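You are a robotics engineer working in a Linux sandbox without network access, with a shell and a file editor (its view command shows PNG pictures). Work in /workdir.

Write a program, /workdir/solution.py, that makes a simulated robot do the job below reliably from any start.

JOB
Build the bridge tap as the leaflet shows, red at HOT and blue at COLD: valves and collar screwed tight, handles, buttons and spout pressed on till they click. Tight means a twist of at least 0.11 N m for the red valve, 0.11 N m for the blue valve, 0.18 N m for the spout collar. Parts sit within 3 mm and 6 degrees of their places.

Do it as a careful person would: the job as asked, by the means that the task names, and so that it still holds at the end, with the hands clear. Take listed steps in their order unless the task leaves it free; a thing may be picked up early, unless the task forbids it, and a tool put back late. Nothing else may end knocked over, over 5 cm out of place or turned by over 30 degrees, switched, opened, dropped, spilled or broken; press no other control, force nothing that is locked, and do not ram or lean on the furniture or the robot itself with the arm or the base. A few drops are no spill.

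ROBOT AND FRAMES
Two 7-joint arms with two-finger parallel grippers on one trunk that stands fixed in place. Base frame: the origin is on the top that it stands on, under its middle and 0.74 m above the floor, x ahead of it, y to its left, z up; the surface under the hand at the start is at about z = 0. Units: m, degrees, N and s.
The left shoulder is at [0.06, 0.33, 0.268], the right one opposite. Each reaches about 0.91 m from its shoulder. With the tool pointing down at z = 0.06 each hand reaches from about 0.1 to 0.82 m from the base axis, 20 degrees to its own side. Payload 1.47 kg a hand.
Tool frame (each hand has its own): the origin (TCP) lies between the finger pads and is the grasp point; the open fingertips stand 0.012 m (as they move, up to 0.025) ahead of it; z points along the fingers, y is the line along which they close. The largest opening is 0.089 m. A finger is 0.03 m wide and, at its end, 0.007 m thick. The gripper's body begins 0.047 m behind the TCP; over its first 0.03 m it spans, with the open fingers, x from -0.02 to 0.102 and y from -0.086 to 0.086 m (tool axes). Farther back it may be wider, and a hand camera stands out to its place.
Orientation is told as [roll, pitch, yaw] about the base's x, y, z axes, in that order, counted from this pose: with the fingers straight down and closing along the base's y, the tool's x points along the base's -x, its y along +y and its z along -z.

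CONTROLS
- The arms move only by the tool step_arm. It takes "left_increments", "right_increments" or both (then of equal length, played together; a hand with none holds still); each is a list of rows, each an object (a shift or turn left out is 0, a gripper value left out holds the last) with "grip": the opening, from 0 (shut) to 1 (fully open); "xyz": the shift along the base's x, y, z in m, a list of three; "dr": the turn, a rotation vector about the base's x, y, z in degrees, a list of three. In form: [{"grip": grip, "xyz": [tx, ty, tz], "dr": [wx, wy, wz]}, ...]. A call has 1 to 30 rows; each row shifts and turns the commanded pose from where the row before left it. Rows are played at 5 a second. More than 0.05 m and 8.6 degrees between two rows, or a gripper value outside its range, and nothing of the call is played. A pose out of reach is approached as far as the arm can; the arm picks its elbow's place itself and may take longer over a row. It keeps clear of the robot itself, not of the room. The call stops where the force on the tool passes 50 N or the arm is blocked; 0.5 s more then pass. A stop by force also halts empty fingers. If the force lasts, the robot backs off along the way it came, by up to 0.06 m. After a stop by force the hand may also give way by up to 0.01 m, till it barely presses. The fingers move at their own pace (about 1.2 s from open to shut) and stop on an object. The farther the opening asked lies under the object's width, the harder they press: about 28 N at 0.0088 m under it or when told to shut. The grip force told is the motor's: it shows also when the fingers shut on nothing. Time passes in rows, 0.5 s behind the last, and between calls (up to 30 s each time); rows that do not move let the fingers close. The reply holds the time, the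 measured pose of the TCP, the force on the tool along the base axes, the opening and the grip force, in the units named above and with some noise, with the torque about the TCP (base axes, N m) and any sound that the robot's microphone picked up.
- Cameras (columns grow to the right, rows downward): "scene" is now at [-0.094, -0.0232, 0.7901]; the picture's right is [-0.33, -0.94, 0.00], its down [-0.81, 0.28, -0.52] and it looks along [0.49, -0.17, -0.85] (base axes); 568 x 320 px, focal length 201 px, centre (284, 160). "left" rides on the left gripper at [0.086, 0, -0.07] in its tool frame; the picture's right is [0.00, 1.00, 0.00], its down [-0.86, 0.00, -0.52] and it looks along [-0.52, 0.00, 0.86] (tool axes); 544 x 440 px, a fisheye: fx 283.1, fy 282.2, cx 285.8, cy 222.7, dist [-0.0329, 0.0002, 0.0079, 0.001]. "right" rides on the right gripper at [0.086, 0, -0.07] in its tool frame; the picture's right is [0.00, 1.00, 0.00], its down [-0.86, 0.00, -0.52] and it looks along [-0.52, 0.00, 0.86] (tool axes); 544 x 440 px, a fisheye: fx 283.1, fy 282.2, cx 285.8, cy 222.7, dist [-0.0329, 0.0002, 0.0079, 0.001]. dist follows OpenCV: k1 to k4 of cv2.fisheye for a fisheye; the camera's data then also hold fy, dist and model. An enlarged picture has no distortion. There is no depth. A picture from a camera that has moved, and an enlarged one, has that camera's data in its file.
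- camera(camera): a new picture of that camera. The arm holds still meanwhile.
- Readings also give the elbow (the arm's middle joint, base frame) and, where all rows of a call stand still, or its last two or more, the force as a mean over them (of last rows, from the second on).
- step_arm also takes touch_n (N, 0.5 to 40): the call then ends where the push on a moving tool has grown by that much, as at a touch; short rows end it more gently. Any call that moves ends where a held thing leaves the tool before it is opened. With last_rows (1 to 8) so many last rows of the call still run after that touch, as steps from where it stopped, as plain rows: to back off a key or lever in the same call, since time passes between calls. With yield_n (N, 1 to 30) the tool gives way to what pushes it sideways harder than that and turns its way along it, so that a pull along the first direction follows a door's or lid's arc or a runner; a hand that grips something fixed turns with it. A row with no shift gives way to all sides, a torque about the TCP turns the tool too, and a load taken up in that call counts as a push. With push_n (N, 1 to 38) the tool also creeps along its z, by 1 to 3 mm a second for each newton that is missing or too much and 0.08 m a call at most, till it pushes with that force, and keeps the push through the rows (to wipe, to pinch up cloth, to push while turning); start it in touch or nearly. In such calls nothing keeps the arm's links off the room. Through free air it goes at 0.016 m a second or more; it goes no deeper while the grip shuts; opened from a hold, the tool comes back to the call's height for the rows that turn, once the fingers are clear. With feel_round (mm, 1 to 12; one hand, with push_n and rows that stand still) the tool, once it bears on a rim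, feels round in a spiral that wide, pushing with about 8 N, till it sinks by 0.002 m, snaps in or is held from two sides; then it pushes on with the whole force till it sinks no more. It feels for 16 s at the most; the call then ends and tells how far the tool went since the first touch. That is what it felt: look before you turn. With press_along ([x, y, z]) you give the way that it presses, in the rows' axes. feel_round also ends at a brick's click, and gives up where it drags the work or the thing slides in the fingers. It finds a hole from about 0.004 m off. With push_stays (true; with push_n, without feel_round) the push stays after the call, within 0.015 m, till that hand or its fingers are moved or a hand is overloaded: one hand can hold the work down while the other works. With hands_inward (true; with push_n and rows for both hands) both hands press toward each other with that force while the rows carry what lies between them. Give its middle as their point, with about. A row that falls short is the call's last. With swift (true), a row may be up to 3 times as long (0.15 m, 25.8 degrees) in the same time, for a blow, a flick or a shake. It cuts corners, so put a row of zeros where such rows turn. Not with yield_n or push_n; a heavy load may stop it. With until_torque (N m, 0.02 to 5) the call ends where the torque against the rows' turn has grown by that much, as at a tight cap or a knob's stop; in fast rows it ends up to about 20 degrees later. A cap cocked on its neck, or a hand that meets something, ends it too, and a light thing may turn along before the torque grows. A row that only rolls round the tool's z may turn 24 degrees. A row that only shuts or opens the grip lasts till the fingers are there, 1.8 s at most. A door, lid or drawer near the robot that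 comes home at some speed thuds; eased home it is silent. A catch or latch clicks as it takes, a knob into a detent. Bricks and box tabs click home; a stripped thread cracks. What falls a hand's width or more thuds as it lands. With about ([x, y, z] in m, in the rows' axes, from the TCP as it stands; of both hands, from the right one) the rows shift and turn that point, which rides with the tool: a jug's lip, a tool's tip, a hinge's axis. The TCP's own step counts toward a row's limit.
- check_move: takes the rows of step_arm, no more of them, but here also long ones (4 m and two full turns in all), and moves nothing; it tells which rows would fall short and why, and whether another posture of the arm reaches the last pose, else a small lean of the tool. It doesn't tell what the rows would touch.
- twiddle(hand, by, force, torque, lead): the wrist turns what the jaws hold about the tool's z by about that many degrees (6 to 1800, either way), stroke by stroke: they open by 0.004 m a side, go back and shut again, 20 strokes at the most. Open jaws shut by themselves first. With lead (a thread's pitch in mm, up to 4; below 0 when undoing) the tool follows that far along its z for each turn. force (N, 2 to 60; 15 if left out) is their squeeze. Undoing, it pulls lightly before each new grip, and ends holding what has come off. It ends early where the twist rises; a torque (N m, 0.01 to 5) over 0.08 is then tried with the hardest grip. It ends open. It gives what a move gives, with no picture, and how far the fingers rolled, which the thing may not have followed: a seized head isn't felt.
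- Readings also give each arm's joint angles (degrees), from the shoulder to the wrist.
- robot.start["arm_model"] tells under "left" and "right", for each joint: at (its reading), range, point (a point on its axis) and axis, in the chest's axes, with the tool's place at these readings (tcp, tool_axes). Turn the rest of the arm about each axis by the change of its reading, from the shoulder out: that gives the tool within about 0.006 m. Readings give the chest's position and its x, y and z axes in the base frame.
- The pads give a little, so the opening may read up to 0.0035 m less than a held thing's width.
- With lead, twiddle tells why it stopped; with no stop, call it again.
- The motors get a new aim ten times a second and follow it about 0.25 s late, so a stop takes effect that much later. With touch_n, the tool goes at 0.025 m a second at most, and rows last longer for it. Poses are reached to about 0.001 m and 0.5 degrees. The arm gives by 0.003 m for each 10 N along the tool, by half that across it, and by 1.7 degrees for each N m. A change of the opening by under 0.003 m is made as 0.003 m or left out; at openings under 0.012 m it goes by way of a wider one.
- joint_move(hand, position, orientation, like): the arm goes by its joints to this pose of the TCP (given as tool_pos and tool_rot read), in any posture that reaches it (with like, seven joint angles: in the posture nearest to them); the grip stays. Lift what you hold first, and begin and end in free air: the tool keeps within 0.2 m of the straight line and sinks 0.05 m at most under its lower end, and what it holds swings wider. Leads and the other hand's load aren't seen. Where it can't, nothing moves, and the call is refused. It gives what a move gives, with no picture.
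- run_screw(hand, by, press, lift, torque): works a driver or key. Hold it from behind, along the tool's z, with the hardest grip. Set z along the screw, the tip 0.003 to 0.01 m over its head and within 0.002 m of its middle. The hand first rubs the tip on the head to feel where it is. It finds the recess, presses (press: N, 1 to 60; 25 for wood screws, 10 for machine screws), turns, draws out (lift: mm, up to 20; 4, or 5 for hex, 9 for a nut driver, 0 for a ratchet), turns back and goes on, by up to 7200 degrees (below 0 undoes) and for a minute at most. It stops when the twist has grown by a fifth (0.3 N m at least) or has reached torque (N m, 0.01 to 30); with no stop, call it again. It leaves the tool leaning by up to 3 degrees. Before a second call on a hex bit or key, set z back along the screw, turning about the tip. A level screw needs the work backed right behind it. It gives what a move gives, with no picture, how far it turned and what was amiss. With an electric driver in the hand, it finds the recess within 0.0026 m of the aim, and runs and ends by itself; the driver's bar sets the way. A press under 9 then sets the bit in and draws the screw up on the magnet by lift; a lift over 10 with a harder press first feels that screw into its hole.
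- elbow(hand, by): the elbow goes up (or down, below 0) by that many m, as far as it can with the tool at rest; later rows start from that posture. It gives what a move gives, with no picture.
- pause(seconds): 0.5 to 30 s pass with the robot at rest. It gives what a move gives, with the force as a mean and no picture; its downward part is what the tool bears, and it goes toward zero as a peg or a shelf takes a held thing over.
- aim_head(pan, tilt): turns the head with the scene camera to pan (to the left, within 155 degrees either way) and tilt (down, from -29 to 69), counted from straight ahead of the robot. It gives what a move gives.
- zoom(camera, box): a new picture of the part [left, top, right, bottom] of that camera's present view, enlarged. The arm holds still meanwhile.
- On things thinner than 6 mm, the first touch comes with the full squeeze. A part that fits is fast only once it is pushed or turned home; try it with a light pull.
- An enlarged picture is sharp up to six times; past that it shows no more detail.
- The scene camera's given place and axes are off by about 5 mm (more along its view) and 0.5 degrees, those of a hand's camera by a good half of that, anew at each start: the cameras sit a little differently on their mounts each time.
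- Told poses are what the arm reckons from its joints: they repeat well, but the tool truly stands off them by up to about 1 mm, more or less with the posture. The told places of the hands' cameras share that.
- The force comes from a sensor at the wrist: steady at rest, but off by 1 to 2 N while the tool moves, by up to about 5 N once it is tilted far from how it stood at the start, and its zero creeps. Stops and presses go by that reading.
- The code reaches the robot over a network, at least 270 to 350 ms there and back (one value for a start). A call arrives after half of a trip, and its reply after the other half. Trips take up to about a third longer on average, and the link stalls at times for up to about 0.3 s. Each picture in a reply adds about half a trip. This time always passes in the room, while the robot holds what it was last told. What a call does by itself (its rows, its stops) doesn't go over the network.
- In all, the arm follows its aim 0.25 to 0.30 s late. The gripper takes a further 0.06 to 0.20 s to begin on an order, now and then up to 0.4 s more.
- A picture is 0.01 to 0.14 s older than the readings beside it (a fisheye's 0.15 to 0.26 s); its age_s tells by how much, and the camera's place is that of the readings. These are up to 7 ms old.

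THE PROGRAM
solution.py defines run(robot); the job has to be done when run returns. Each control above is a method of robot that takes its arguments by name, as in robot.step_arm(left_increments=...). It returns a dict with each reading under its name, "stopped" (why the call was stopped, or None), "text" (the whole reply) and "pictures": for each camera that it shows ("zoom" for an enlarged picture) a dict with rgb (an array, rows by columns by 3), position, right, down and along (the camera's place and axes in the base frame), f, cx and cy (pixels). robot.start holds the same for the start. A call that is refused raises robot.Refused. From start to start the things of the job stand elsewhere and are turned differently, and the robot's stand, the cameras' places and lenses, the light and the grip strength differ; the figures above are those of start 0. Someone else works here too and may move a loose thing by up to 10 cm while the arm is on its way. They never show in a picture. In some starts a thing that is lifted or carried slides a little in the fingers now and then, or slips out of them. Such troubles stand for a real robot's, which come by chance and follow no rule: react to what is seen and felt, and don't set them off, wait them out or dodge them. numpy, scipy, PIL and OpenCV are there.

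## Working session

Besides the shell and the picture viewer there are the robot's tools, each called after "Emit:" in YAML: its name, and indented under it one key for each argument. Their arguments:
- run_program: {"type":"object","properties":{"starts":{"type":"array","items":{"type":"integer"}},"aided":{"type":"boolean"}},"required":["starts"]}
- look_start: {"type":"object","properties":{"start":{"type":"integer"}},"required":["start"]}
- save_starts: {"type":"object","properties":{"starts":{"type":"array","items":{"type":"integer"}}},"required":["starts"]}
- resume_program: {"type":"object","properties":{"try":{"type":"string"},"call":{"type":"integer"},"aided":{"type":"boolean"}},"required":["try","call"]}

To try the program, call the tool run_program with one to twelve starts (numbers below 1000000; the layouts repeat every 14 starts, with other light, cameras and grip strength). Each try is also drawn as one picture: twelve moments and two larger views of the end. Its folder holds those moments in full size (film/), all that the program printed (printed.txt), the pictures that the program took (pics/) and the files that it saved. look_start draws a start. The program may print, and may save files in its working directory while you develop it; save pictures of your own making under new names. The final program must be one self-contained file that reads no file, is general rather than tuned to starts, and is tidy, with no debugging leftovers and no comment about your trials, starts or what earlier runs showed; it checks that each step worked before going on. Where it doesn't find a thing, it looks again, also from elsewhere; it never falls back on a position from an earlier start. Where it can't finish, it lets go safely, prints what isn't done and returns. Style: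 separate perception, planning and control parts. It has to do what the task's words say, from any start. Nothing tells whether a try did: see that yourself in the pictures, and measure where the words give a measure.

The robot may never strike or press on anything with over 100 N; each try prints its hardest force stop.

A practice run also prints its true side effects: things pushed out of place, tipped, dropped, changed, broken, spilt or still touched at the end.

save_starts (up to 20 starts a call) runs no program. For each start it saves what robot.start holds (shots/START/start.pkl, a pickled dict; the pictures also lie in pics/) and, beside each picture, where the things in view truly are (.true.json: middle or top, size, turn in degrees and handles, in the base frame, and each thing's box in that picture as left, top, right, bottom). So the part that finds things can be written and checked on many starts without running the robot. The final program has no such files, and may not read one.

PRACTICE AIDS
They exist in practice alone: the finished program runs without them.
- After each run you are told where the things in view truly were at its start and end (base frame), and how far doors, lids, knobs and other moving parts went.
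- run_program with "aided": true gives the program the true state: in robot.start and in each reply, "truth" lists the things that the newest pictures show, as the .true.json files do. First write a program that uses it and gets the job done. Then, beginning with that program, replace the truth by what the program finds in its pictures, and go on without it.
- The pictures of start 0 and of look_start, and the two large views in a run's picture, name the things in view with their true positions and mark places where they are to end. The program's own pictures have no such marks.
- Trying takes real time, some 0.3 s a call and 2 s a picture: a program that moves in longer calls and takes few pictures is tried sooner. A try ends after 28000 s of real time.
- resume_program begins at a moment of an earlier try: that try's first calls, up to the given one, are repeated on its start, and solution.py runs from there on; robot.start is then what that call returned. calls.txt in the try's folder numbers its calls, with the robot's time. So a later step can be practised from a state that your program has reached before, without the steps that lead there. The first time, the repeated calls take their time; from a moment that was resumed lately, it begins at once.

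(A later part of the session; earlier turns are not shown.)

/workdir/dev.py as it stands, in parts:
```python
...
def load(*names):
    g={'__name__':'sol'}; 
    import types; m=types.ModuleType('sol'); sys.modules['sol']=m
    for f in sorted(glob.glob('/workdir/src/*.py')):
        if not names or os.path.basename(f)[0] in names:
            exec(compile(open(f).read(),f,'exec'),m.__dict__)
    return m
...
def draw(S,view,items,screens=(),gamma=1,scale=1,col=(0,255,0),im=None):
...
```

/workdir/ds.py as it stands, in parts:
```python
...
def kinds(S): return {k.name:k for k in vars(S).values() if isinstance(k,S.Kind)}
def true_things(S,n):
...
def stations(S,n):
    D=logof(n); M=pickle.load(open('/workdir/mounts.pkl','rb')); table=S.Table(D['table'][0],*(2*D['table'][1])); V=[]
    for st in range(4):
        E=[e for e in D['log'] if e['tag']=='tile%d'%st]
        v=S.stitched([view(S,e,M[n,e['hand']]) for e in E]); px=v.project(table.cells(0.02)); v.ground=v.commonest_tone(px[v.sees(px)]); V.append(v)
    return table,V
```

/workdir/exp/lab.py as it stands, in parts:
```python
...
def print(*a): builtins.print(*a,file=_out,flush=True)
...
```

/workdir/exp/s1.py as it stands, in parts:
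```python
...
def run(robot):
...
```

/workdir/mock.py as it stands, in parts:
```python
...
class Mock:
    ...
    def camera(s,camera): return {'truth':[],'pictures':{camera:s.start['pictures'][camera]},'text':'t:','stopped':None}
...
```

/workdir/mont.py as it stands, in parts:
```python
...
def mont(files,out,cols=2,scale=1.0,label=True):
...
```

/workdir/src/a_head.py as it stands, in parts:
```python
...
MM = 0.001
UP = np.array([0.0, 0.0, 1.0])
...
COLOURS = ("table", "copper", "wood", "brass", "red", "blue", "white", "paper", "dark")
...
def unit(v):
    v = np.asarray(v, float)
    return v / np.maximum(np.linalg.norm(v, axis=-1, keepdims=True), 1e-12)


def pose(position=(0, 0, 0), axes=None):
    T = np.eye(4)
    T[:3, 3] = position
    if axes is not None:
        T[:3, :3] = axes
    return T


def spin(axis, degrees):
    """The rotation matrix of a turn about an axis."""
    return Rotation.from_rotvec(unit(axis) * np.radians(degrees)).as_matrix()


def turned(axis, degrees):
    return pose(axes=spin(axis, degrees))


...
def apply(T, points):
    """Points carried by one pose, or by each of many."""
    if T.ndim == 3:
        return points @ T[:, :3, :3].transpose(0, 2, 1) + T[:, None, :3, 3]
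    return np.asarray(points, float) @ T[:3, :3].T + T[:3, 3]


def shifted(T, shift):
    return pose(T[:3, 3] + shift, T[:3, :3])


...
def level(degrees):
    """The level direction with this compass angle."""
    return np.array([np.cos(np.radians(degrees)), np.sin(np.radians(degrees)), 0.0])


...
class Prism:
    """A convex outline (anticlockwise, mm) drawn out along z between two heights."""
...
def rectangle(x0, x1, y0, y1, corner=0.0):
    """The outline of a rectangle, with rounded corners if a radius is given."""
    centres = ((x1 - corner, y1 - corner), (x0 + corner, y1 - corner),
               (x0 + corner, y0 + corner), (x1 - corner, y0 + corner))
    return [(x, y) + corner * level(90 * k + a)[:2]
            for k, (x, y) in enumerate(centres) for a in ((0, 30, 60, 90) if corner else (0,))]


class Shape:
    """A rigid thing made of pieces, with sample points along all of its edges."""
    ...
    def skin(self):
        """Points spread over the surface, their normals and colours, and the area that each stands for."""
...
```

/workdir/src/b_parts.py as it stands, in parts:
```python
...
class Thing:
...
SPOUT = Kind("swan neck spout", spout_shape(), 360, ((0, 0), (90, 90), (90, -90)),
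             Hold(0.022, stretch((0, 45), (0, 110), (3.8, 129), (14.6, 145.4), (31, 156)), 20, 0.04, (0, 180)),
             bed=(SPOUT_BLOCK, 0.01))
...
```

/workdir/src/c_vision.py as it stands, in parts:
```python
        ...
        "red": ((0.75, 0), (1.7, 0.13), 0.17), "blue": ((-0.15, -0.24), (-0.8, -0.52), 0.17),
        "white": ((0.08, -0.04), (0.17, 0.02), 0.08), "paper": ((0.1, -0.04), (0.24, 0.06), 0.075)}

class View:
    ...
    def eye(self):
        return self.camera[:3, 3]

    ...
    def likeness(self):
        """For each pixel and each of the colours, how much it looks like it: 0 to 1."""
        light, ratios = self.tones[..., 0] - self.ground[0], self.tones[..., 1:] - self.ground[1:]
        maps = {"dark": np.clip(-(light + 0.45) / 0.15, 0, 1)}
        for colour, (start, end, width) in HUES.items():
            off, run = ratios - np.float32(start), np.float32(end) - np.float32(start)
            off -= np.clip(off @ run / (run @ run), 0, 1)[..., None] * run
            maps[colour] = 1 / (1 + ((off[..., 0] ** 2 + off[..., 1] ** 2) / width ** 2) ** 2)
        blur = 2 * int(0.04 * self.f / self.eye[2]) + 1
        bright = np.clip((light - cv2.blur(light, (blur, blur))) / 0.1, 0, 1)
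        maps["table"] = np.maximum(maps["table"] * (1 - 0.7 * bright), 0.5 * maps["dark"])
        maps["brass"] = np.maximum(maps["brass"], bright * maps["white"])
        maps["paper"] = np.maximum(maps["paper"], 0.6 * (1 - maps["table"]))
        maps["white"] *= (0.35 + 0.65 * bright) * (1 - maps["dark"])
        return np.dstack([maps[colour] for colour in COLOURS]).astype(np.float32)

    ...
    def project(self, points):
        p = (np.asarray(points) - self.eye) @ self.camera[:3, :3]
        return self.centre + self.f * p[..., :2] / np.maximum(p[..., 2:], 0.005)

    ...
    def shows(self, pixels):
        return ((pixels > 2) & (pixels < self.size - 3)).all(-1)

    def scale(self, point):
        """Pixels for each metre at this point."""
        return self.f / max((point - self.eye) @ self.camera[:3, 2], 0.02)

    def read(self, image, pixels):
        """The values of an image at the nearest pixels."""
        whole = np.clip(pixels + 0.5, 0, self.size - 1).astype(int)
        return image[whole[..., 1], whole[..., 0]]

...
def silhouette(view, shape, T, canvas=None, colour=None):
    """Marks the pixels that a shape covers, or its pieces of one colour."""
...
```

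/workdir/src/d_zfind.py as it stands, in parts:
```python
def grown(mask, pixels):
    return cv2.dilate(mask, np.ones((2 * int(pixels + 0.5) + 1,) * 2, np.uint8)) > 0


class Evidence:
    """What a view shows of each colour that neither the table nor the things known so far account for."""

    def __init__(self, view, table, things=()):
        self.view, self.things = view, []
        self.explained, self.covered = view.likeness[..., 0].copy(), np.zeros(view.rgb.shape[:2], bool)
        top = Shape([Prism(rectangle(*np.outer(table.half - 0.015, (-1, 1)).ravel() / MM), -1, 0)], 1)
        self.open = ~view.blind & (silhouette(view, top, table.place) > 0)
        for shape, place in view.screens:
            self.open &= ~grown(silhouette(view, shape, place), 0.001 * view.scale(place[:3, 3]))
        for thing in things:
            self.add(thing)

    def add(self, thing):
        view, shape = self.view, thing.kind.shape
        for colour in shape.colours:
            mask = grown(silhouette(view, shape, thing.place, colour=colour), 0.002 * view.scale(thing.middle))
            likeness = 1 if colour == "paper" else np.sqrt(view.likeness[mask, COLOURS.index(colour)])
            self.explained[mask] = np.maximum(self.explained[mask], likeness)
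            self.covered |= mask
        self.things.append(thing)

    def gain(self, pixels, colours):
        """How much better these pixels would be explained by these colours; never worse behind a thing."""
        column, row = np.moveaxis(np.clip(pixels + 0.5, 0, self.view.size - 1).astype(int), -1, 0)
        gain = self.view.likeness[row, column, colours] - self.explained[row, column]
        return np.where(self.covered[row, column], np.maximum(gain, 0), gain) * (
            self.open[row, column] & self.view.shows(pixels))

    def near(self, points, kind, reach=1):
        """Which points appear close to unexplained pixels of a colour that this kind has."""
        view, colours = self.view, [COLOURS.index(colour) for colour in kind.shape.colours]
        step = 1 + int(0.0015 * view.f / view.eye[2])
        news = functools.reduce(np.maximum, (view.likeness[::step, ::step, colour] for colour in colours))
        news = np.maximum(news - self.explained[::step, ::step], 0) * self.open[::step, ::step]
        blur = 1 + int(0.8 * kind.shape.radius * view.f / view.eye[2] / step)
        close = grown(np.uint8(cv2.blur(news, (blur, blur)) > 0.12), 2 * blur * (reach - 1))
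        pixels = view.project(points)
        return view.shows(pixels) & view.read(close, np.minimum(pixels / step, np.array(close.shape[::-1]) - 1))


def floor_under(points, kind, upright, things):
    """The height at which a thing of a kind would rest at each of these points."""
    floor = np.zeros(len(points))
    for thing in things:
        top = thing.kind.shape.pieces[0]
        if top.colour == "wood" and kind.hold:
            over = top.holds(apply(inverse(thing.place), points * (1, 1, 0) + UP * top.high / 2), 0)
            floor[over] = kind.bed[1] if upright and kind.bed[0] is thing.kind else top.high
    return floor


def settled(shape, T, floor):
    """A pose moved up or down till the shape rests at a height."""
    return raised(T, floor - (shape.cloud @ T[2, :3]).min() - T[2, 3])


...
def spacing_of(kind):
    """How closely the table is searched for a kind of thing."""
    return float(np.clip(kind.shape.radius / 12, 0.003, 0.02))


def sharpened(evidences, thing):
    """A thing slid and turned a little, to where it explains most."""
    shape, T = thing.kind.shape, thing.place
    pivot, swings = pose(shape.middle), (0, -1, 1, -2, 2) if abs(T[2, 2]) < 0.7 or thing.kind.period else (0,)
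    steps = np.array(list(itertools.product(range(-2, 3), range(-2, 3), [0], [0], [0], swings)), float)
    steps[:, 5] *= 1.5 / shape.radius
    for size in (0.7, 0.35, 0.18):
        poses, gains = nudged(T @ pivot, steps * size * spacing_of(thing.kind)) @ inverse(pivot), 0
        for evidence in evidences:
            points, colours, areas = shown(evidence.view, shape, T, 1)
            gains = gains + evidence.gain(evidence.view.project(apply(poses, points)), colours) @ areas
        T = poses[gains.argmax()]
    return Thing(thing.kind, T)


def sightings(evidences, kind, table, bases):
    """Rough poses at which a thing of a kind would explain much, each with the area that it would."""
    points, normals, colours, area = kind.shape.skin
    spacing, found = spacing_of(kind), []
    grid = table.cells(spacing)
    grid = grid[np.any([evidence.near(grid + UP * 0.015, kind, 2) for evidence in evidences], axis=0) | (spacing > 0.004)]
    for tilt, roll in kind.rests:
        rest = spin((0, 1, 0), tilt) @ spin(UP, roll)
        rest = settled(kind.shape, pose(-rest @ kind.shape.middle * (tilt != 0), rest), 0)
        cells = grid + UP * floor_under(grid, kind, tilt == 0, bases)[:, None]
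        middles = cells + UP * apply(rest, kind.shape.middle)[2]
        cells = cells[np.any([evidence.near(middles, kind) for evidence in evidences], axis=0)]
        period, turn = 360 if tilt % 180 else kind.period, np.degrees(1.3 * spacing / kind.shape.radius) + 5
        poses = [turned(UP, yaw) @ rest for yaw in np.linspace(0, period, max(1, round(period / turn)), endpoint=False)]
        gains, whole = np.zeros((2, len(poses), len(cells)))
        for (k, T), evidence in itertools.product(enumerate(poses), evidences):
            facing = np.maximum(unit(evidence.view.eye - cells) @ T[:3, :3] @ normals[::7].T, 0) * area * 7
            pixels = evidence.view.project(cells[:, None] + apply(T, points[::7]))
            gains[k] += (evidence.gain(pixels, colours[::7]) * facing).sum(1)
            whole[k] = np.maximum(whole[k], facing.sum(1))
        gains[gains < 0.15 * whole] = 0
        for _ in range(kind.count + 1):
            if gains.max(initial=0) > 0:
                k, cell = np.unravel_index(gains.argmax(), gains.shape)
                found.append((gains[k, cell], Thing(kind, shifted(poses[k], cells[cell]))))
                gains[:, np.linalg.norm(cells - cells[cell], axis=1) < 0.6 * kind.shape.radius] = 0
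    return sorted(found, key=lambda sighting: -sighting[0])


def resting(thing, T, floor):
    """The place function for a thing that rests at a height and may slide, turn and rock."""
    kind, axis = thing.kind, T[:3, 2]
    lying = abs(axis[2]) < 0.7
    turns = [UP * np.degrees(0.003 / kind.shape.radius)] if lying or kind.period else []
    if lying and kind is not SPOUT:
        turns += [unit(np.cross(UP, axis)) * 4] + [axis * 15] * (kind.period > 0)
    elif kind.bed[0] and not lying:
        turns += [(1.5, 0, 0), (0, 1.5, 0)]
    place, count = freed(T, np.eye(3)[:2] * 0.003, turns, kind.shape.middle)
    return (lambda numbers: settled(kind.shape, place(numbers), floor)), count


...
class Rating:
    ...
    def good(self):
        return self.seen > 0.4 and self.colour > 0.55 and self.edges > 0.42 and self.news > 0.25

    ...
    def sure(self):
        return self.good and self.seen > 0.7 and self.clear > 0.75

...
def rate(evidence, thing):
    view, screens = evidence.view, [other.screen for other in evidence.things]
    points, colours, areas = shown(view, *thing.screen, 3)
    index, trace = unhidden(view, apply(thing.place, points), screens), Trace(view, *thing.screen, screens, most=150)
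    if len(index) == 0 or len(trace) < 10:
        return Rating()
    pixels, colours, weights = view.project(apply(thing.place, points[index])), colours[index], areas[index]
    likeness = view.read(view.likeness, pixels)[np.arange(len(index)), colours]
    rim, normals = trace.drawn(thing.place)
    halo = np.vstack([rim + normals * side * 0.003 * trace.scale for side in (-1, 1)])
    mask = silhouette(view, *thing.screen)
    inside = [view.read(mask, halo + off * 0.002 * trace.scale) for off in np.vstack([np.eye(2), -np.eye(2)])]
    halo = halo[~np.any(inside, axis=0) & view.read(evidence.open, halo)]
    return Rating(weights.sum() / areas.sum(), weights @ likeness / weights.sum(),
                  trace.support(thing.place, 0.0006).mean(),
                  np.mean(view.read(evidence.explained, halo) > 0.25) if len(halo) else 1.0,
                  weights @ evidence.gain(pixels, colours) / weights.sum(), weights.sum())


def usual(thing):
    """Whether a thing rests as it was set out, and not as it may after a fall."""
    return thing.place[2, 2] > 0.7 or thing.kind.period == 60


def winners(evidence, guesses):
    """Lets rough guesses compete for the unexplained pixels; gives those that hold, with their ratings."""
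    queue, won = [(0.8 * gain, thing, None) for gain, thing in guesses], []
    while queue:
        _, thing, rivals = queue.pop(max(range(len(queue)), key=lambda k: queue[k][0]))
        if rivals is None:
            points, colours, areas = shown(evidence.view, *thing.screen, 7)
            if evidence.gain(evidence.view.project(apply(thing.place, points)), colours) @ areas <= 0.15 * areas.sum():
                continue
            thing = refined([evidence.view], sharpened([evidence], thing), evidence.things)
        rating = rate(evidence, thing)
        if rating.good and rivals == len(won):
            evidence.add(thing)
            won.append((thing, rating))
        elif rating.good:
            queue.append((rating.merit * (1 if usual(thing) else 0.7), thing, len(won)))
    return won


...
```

```bash
cd /workdir && cat > t9.py <<'EOF'
from ds import *; from mont import mont
S=load(); R=pickle.load(open('r1.pkl','rb'))+pickle.load(open('r2.pkl','rb')); K=kinds(S); ims=[]; cache={}
def crop(n,st,P,items=()):
    if n not in cache: cache.clear(); cache[n]=stations(S,n)
    v=cache[n][1][st]; c=np.clip(v.project(P),45,v.size-45).astype(int); im=draw(S,v,items,scale=3)[(c[1]-45)*3:(c[1]+45)*3,(c[0]-45)*3:(c[0]+45)*3].copy()
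    cv2.putText(im,'%d/%d'%(n,st),(3,14),0,0.5,(0,255,255)); ims.append(im); return v,c
for n,st in ((18,1),(18,3),(19,0),(22,0),(22,1),(23,1),(23,3),(24,1),(24,3),(25,0)):
    t=[t for t in true_things(S,n) if t.kind is S.BUSH][0]; v,c=crop(n,st,t.middle)
    top=v.read(v.tones,v.project(S.apply(t.place,[0.0128*S.level(a)+S.UP*.025 for a in range(0,360,20)])))-v.ground
    ring=v.read(v.tones,v.project(S.apply(t.place,[0.035*S.level(a) for a in range(0,360,20)])))-v.ground
    print(n,st,np.median(top,0).round(2),np.median(ring,0).round(2))
for r in R:
    if not r['ok'] and r['d'][0]>0.05 and r['d'][0]<9: crop(r['n'],r['st'],r['place'][:3,3],[(K[r['kind']].shape,r['place'])])
mont(ims,'m.png',6)
EOF
python3 t9.py; python3 - <<'EOF'
from ds import *; import cProfile,pstats
S=load(); F=pickle.load(open('fix.pkl','rb')); n=16; table,V=stations(S,n); v=V[0]
for k in S.PARTS+S.BLOCKS: k.shape.skin
def go():
    E=S.Evidence(v,table,[S.Thing(S.LEAFLET,F[n][0]),S.Thing(S.TAP,F[n][1])])
    for kinds_ in (S.BLOCKS,S.PARTS): S.winners(E,[g for kind in kinds_ for g in S.sightings([E],kind,table,E.things)])
cProfile.run('go()','p.out'); pstats.Stats('p.out').sort_stats('cumtime').print_stats(14)
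EOF
```

```text
18 1 [ 0.26  0.13 -0.03] [-0.13  0.16 -0.01]
18 3 [ 0.34  0.11 -0.03] [ 0.04  0.07 -0.01]
19 0 [ 0.3   0.09 -0.03] [ 0.03 -0.02 -0.01]
22 0 [ 0.36  0.06 -0.03] [ 0.14  0.   -0.  ]
22 1 [ 0.35  0.05 -0.05] [ 0.09  0.   -0.01]
23 1 [ 0.22  0.   -0.09] [ 0.1   0.01 -0.03]
23 3 [ 0.22 -0.01 -0.1 ] [ 0.13  0.01 -0.04]
24 1 [ 0.1   0.1  -0.02] [-0.17  0.02  0.01]
24 3 [ 0.26  0.11 -0.03] [-0.04  0.02 -0.01]
25 0 [ 0.21  0.14 -0.05] [ 0.1   0.03 -0.03]
Mon Dec 28 12:28:46 2026    p.out

         663864 function calls (663451 primitive calls) in 13.882 seconds

   Ordered by: cumulative time
   List reduced from 241 to 14 due to restriction <14>

   ncalls  tottime  percall  cumtime  percall filename:lineno(function)
        1    0.000    0.000   13.882   13.882 {built-in method builtins.exec}
        1    0.000    0.000   13.882   13.882 <string>:1(<module>)
        1    0.000    0.000   13.882   13.882 <stdin>:4(go)
       11    1.401    0.127   10.761    0.978 /workdir/src/d_zfind.py:93(sightings)
      580    3.508    0.006    6.221    0.011 /workdir/src/d_zfind.py:27(gain)
     3342    3.020    0.001    3.024    0.001 /workdir/src/c_vision.py:77(project)
        2    0.003    0.002    2.658    1.329 /workdir/src/d_zfind.py:200(winners)
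      996    0.638    0.001    1.797    0.002 /workdir/src/c_vision.py:90(shows)
    32109    1.501    0.000    1.501    0.000 {method 'reduce' of 'numpy.ufunc' objects}
     1124    0.006    0.000    1.172    0.001 {method 'all' of 'numpy.ndarray' objects}
     1986    0.078    0.000    1.062    0.001 /workdir/src/a_head.py:268(hides)
       43    0.013    0.000    0.890    0.021 /workdir/src/d_zfind.py:78(sharpened)
       69    0.012    0.000    0.833    0.012 /workdir/src/d_zfind.py:176(rate)
```

View /workdir/m.png

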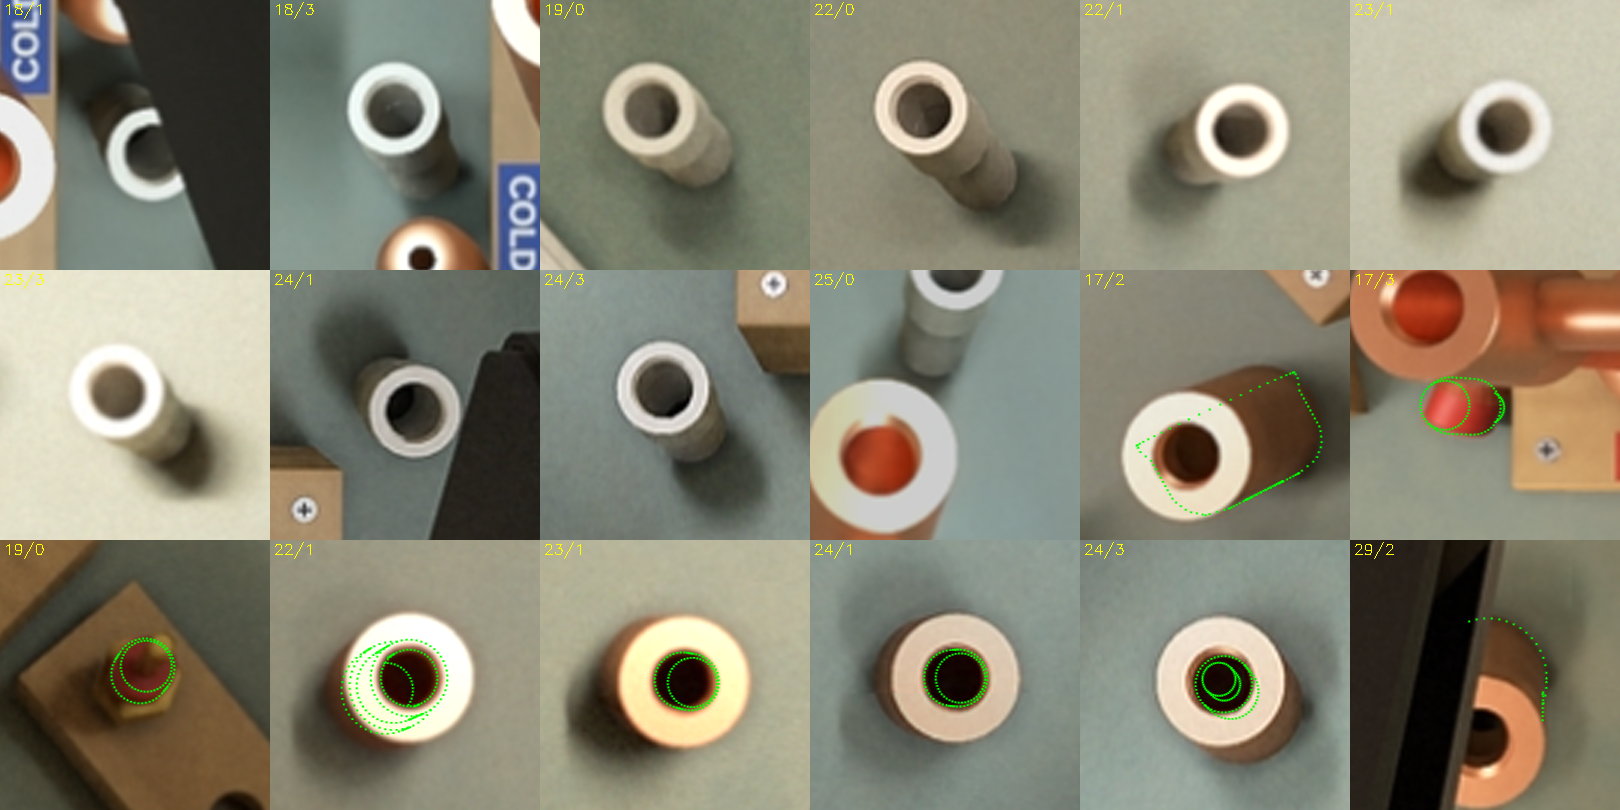

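```bash
cd /workdir && python3 - <<'EOF'
s=open('/workdir/src/c_vision.py').read()
a=s.index('        blur = 2 * int(0.04'); b=s.index('        return np.dstack([maps')
s=s[:a]+'''        around = cv2.medianBlur(np.uint8(np.clip(light * 100 + 128, 0, 255)), 2 * min(int(0.035 * self.f / self.eye[2]), 120) + 1)
        bright = np.clip((light - (around.astype(np.float32) - 128) / 100 - 0.03) / 0.07, 0, 1)
        maps["table"] = np.maximum(maps["table"] * (1 - 0.8 * bright), 0.5 * maps["dark"])
        for metal in ("copper", "brass"):
            maps[metal] = np.maximum(maps[metal], 0.9 * bright * maps["white"])
        maps["paper"] = np.maximum(maps["paper"], 0.6 * (1 - maps["table"]))
        maps["white"] = np.maximum(maps["white"] * (0.6 + 0.4 * bright) * (1 - maps["dark"]), 0.9 * maps["table"])
'''+s[b:]
s=s.replace('"white": ((0.08, -0.04), (0.17, 0.02), 0.08)','"white": ((0.02, -0.08), (0.16, 0), 0.08)')
s=s.replace('''        return ((pixels > 2) & (pixels < self.size - 3)).all(-1)''','''        column, row = pixels[..., 0], pixels[..., 1]
        return (column > 2) & (row > 2) & (column < self.size[0] - 3) & (row < self.size[1] - 3)''')
open('/workdir/src/c_vision.py','w').write(s)

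s=open('/workdir/src/d_zfind.py').read()
a=s.index('class Evidence'); b=s.index('def floor_under')
s=s[:a]+'''class Evidence:
    """What a view shows of each colour that neither the table nor the things known so far account for."""

    def __init__(self, view, table, things=()):
        self.view, self.things, self.explained = view, [], view.likeness[..., 0].copy()
        top = Shape([Prism(rectangle(*np.outer(table.half - 0.015, (-1, 1)).ravel() / MM), -1, 0)], 1)
        self.open = ~view.blind & (silhouette(view, top, table.place) > 0)
        self.open[[0, -1]] = self.open[:, [0, -1]] = False
        for shape, place in view.screens:
            self.open &= ~grown(silhouette(view, shape, place), 0.001 * view.scale(place[:3, 3]))
        self.gains = (view.likeness - self.explained[..., None]) * self.open[..., None]
        for thing in things:
            self.add(thing)

    def add(self, thing):
        """Accounts for a thing. Others may stand before its wooden parts, or be hidden behind it."""
        view, shape = self.view, thing.kind.shape
        for colour in shape.colours:
            mask = silhouette(view, shape, thing.place, colour=colour)
            at = np.nonzero(grown(mask, (0.0015 + 0.015 * shape.radius) * view.scale(thing.middle)) & self.open)
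            likeness = view.likeness[at]
            own = np.sqrt(likeness[:, COLOURS.index(colour)]) if colour == "wood" else 1
            self.explained[at] = np.maximum(self.explained[at], own)
            self.gains[at] = np.maximum(likeness - self.explained[at][:, None], 0)
        self.things.append(thing)

    def gain(self, points, colours, shifts=np.zeros(3)):
        """How much better these colours would explain the picture at these points, moved by each of the shifts."""
        view = self.view
        lens = view.camera[:3, :3] @ np.array([[view.f, 0, 0], [0, view.f, 0], [*(view.centre + 0.5), 1]])
        a, b = np.float32((points - view.eye) @ lens), np.float32(shifts @ lens)[..., None, :]
        depth = np.maximum(a[..., 2] + b[..., 2], 0.005)
        column, row = (np.clip((a[..., k] + b[..., k]) / depth, 0, view.size[k] - 1).astype(np.int32) for k in (0, 1))
        return self.gains.ravel()[(row * view.size[0] + column) * len(COLOURS) + colours]

    def near(self, points, kind):
        """Which points appear close to unexplained pixels of a kind's main colour."""
        view, colour = self.view, np.bincount(kind.shape.skin[2]).argmax()
        step = 1 + int(0.0015 * view.f / view.eye[2])
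        blur = 1 + int(kind.shape.radius * view.f / view.eye[2] / step)
        news = cv2.blur(np.maximum(self.gains[::step, ::step, colour], 0), (blur, blur))
        pixels = view.project(points)
        return view.shows(pixels) & (view.read(news, np.minimum(pixels / step, np.array(news.shape[::-1]) - 1)) > 0.08)


'''+s[b:]
s=s.replace("evidence.gain(evidence.view.project(apply(poses, points)), colours)","evidence.gain(apply(poses, points), colours)")
s=s.replace("evidence.gain(evidence.view.project(apply(thing.place, points)), colours) @ areas <= 0.15 * areas.sum()","evidence.gain(apply(thing.place, points), colours) @ areas <= 0.1 * areas.sum()")
s=s.replace('''    pixels, colours, weights = view.project(apply(thing.place, points[index])), colours[index], areas[index]
    likeness = view.read(view.likeness, pixels)''','''    points, colours, weights = apply(thing.place, points[index]), colours[index], areas[index]
    likeness = view.read(view.likeness, view.project(points))''').replace("evidence.gain(pixels, colours) / weights","evidence.gain(points, colours) / weights")
s=s.replace("self.colour > 0.55 and self.edges > 0.42 and self.news > 0.25","self.colour > 0.5 and self.edges > 0.38 and self.news > 0.12")
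s=s.replace("self.good and self.seen > 0.7 and self.clear > 0.75","self.good and self.seen > 0.85 and self.clear > 0.75 and self.edges > 0.45")
a=s.index('def sightings'); b=s.index('def resting')
s=s[:a]+'''def sightings(evidences, kind, table, bases):
    """Rough poses at which a thing of a kind would explain much, each with the area that it would."""
    points, normals, colours, area = kind.shape.skin
    spacing, found = spacing_of(kind), []
    grid = table.cells(spacing)
    for tilt, roll in kind.rests:
        rest = spin((0, 1, 0), tilt) @ spin(UP, roll)
        rest = settled(kind.shape, pose(-rest @ kind.shape.middle * (tilt != 0), rest), 0)
        cells = grid + UP * floor_under(grid, kind, tilt == 0, bases)[:, None]
        cells = cells[cells[:, 2] == kind.bed[1]] if kind is SPOUT and tilt == 0 else cells
        middles = cells + UP * apply(rest, kind.shape.middle)[2]
        cells = cells[np.any([evidence.near(middles, kind) for evidence in evidences], axis=0)]
        period, turn = 360 if tilt % 180 else kind.period, np.degrees(1.3 * spacing / kind.shape.radius) + 5
        poses = [turned(UP, yaw) @ rest for yaw in np.linspace(0, period, max(1, round(period / turn)), endpoint=False)]
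        some = np.flatnonzero(normals @ rest[2, :3] > -0.4)[::9]
        gains, whole = np.zeros((2, len(poses), len(cells)))
        for evidence in evidences:
            sight = np.float32(unit(evidence.view.eye - cells) * area * 9)
            for k, T in enumerate(poses):
                facing = np.maximum(sight @ np.float32(T[:3, :3] @ normals[some].T), 0)
                gains[k] += (evidence.gain(apply(T, points[some]), colours[some], cells) * facing).sum(1)
                whole[k] = np.maximum(whole[k], facing.sum(1))
        gains[gains < (0.1 if usual(Thing(kind, rest)) else 0.3) * whole] = 0
        for _ in range(8):
            if gains.max(initial=0) > 0:
                k, cell = np.unravel_index(gains.argmax(), gains.shape)
                found.append((gains[k, cell], Thing(kind, shifted(poses[k], cells[cell]))))
                gains[:, np.linalg.norm(cells - cells[cell], axis=1) < 0.6 * kind.shape.radius] = 0
    return sorted(found, key=lambda sighting: -sighting[0])


'''+s[b:]
s=s.replace("return float(np.clip(kind.shape.radius / 12, 0.003, 0.02))","return float(np.clip(kind.shape.radius / 12, 0.004, 0.02))")
open('/workdir/src/d_zfind.py','w').write(s)
EOF
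export OMP_NUM_THREADS=1 OPENBLAS_NUM_THREADS=1; (python3 t7.py r1.pkl 16 17 18 19 20 21 >o1.txt & python3 t7.py r2.pkl 22 23 24 25 29 >o2.txt; wait); cat o1.txt o2.txt
```

```text
16 29 15.2s
  0 WRONG red index button d=272 a=0/78 up=1.0 sure=0 1.00 0.88 0.60 0.62 0.88
  0 MISS red valve 0.67 0.75 0.52 0.94 0.66
  0 MISS spout block 0.64 0.99 0.57 1.00 0.86
17 67 12.3s
  0 WRONG cross handle d=2 a=180/179 up=-1.0 sure=1 1.00 0.96 0.58 1.00 0.94
  0 WRONG nylon bush d=42 a=0/55 up=1.0 sure=0 0.57 0.60 0.53 1.00 0.31
  3 WRONG red index button d=161 a=0/61 up=1.0 sure=0 0.78 0.90 0.61 1.00 0.58
18 97 15.1s
  2 MISS blue index button 0.62 0.83 0.60 0.76 0.10
19 132 15.2s
  0 WRONG red index button d=88 a=0/87 up=1.0 sure=1 1.00 0.69 0.59 1.00 0.60
  0 MISS red valve 0.97 0.62 0.42 1.00 0.45
  1 MISS swan neck spout 0.82 0.69 0.61 1.00 0.05
  3 WRONG swan neck spout d=11 a=2/6 up=1.0 sure=0 1.00 0.75 0.42 1.00 0.32
20 168 15.1s
  2 WRONG cross handle d=1 a=180/91 up=-1.0 sure=0 1.00 0.91 0.45 1.00 0.78
21 197 15.0s
  0 WRONG cross handle d=2 a=180/179 up=-1.0 sure=1 1.00 0.97 0.59 1.00 0.94
  0 WRONG cross handle d=2 a=180/180 up=-1.0 sure=1 1.00 0.94 0.57 0.94 0.82
  2 WRONG cross handle d=2 a=180/180 up=-1.0 sure=1 1.00 0.91 0.57 1.00 0.89
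22 31 13.7s
  0 MISS nylon bush 1.00 0.90 0.50 1.00 0.24
  2 WRONG cross handle d=2 a=180/90 up=-1.0 sure=1 1.00 0.97 0.62 1.00 0.96
23 63 14.7s
  3 WRONG cross handle d=3 a=180/1 up=-1.0 sure=0 0.57 0.95 0.54 1.00 0.89
  3 MISS valve shroud 1.00 0.61 0.73 1.00 0.46
  3 MISS nylon bush 1.00 0.84 0.56 1.00 0.24
24 94 13.9s
  1 WRONG swan neck spout d=11 a=2/178 up=1.0 sure=1 1.00 0.80 0.65 0.94 0.52
25 125 14.7s
  0 WRONG cross handle d=2 a=180/90 up=-1.0 sure=1 1.00 0.97 0.59 1.00 0.97
  0 MISS nylon bush 0.70 0.78 0.30 1.00 0.16
29 153 17.4s
  0 WRONG spout collar d=358 a=92/92 up=-0.0 sure=0 0.63 0.85 0.77 1.00 0.80
  2 WRONG cross handle d=0 a=180/180 up=-1.0 sure=0 0.74 0.96 0.61 1.00 0.75
  2 MISS valve shroud 0.66 0.94 0.03 1.00 0.29
```

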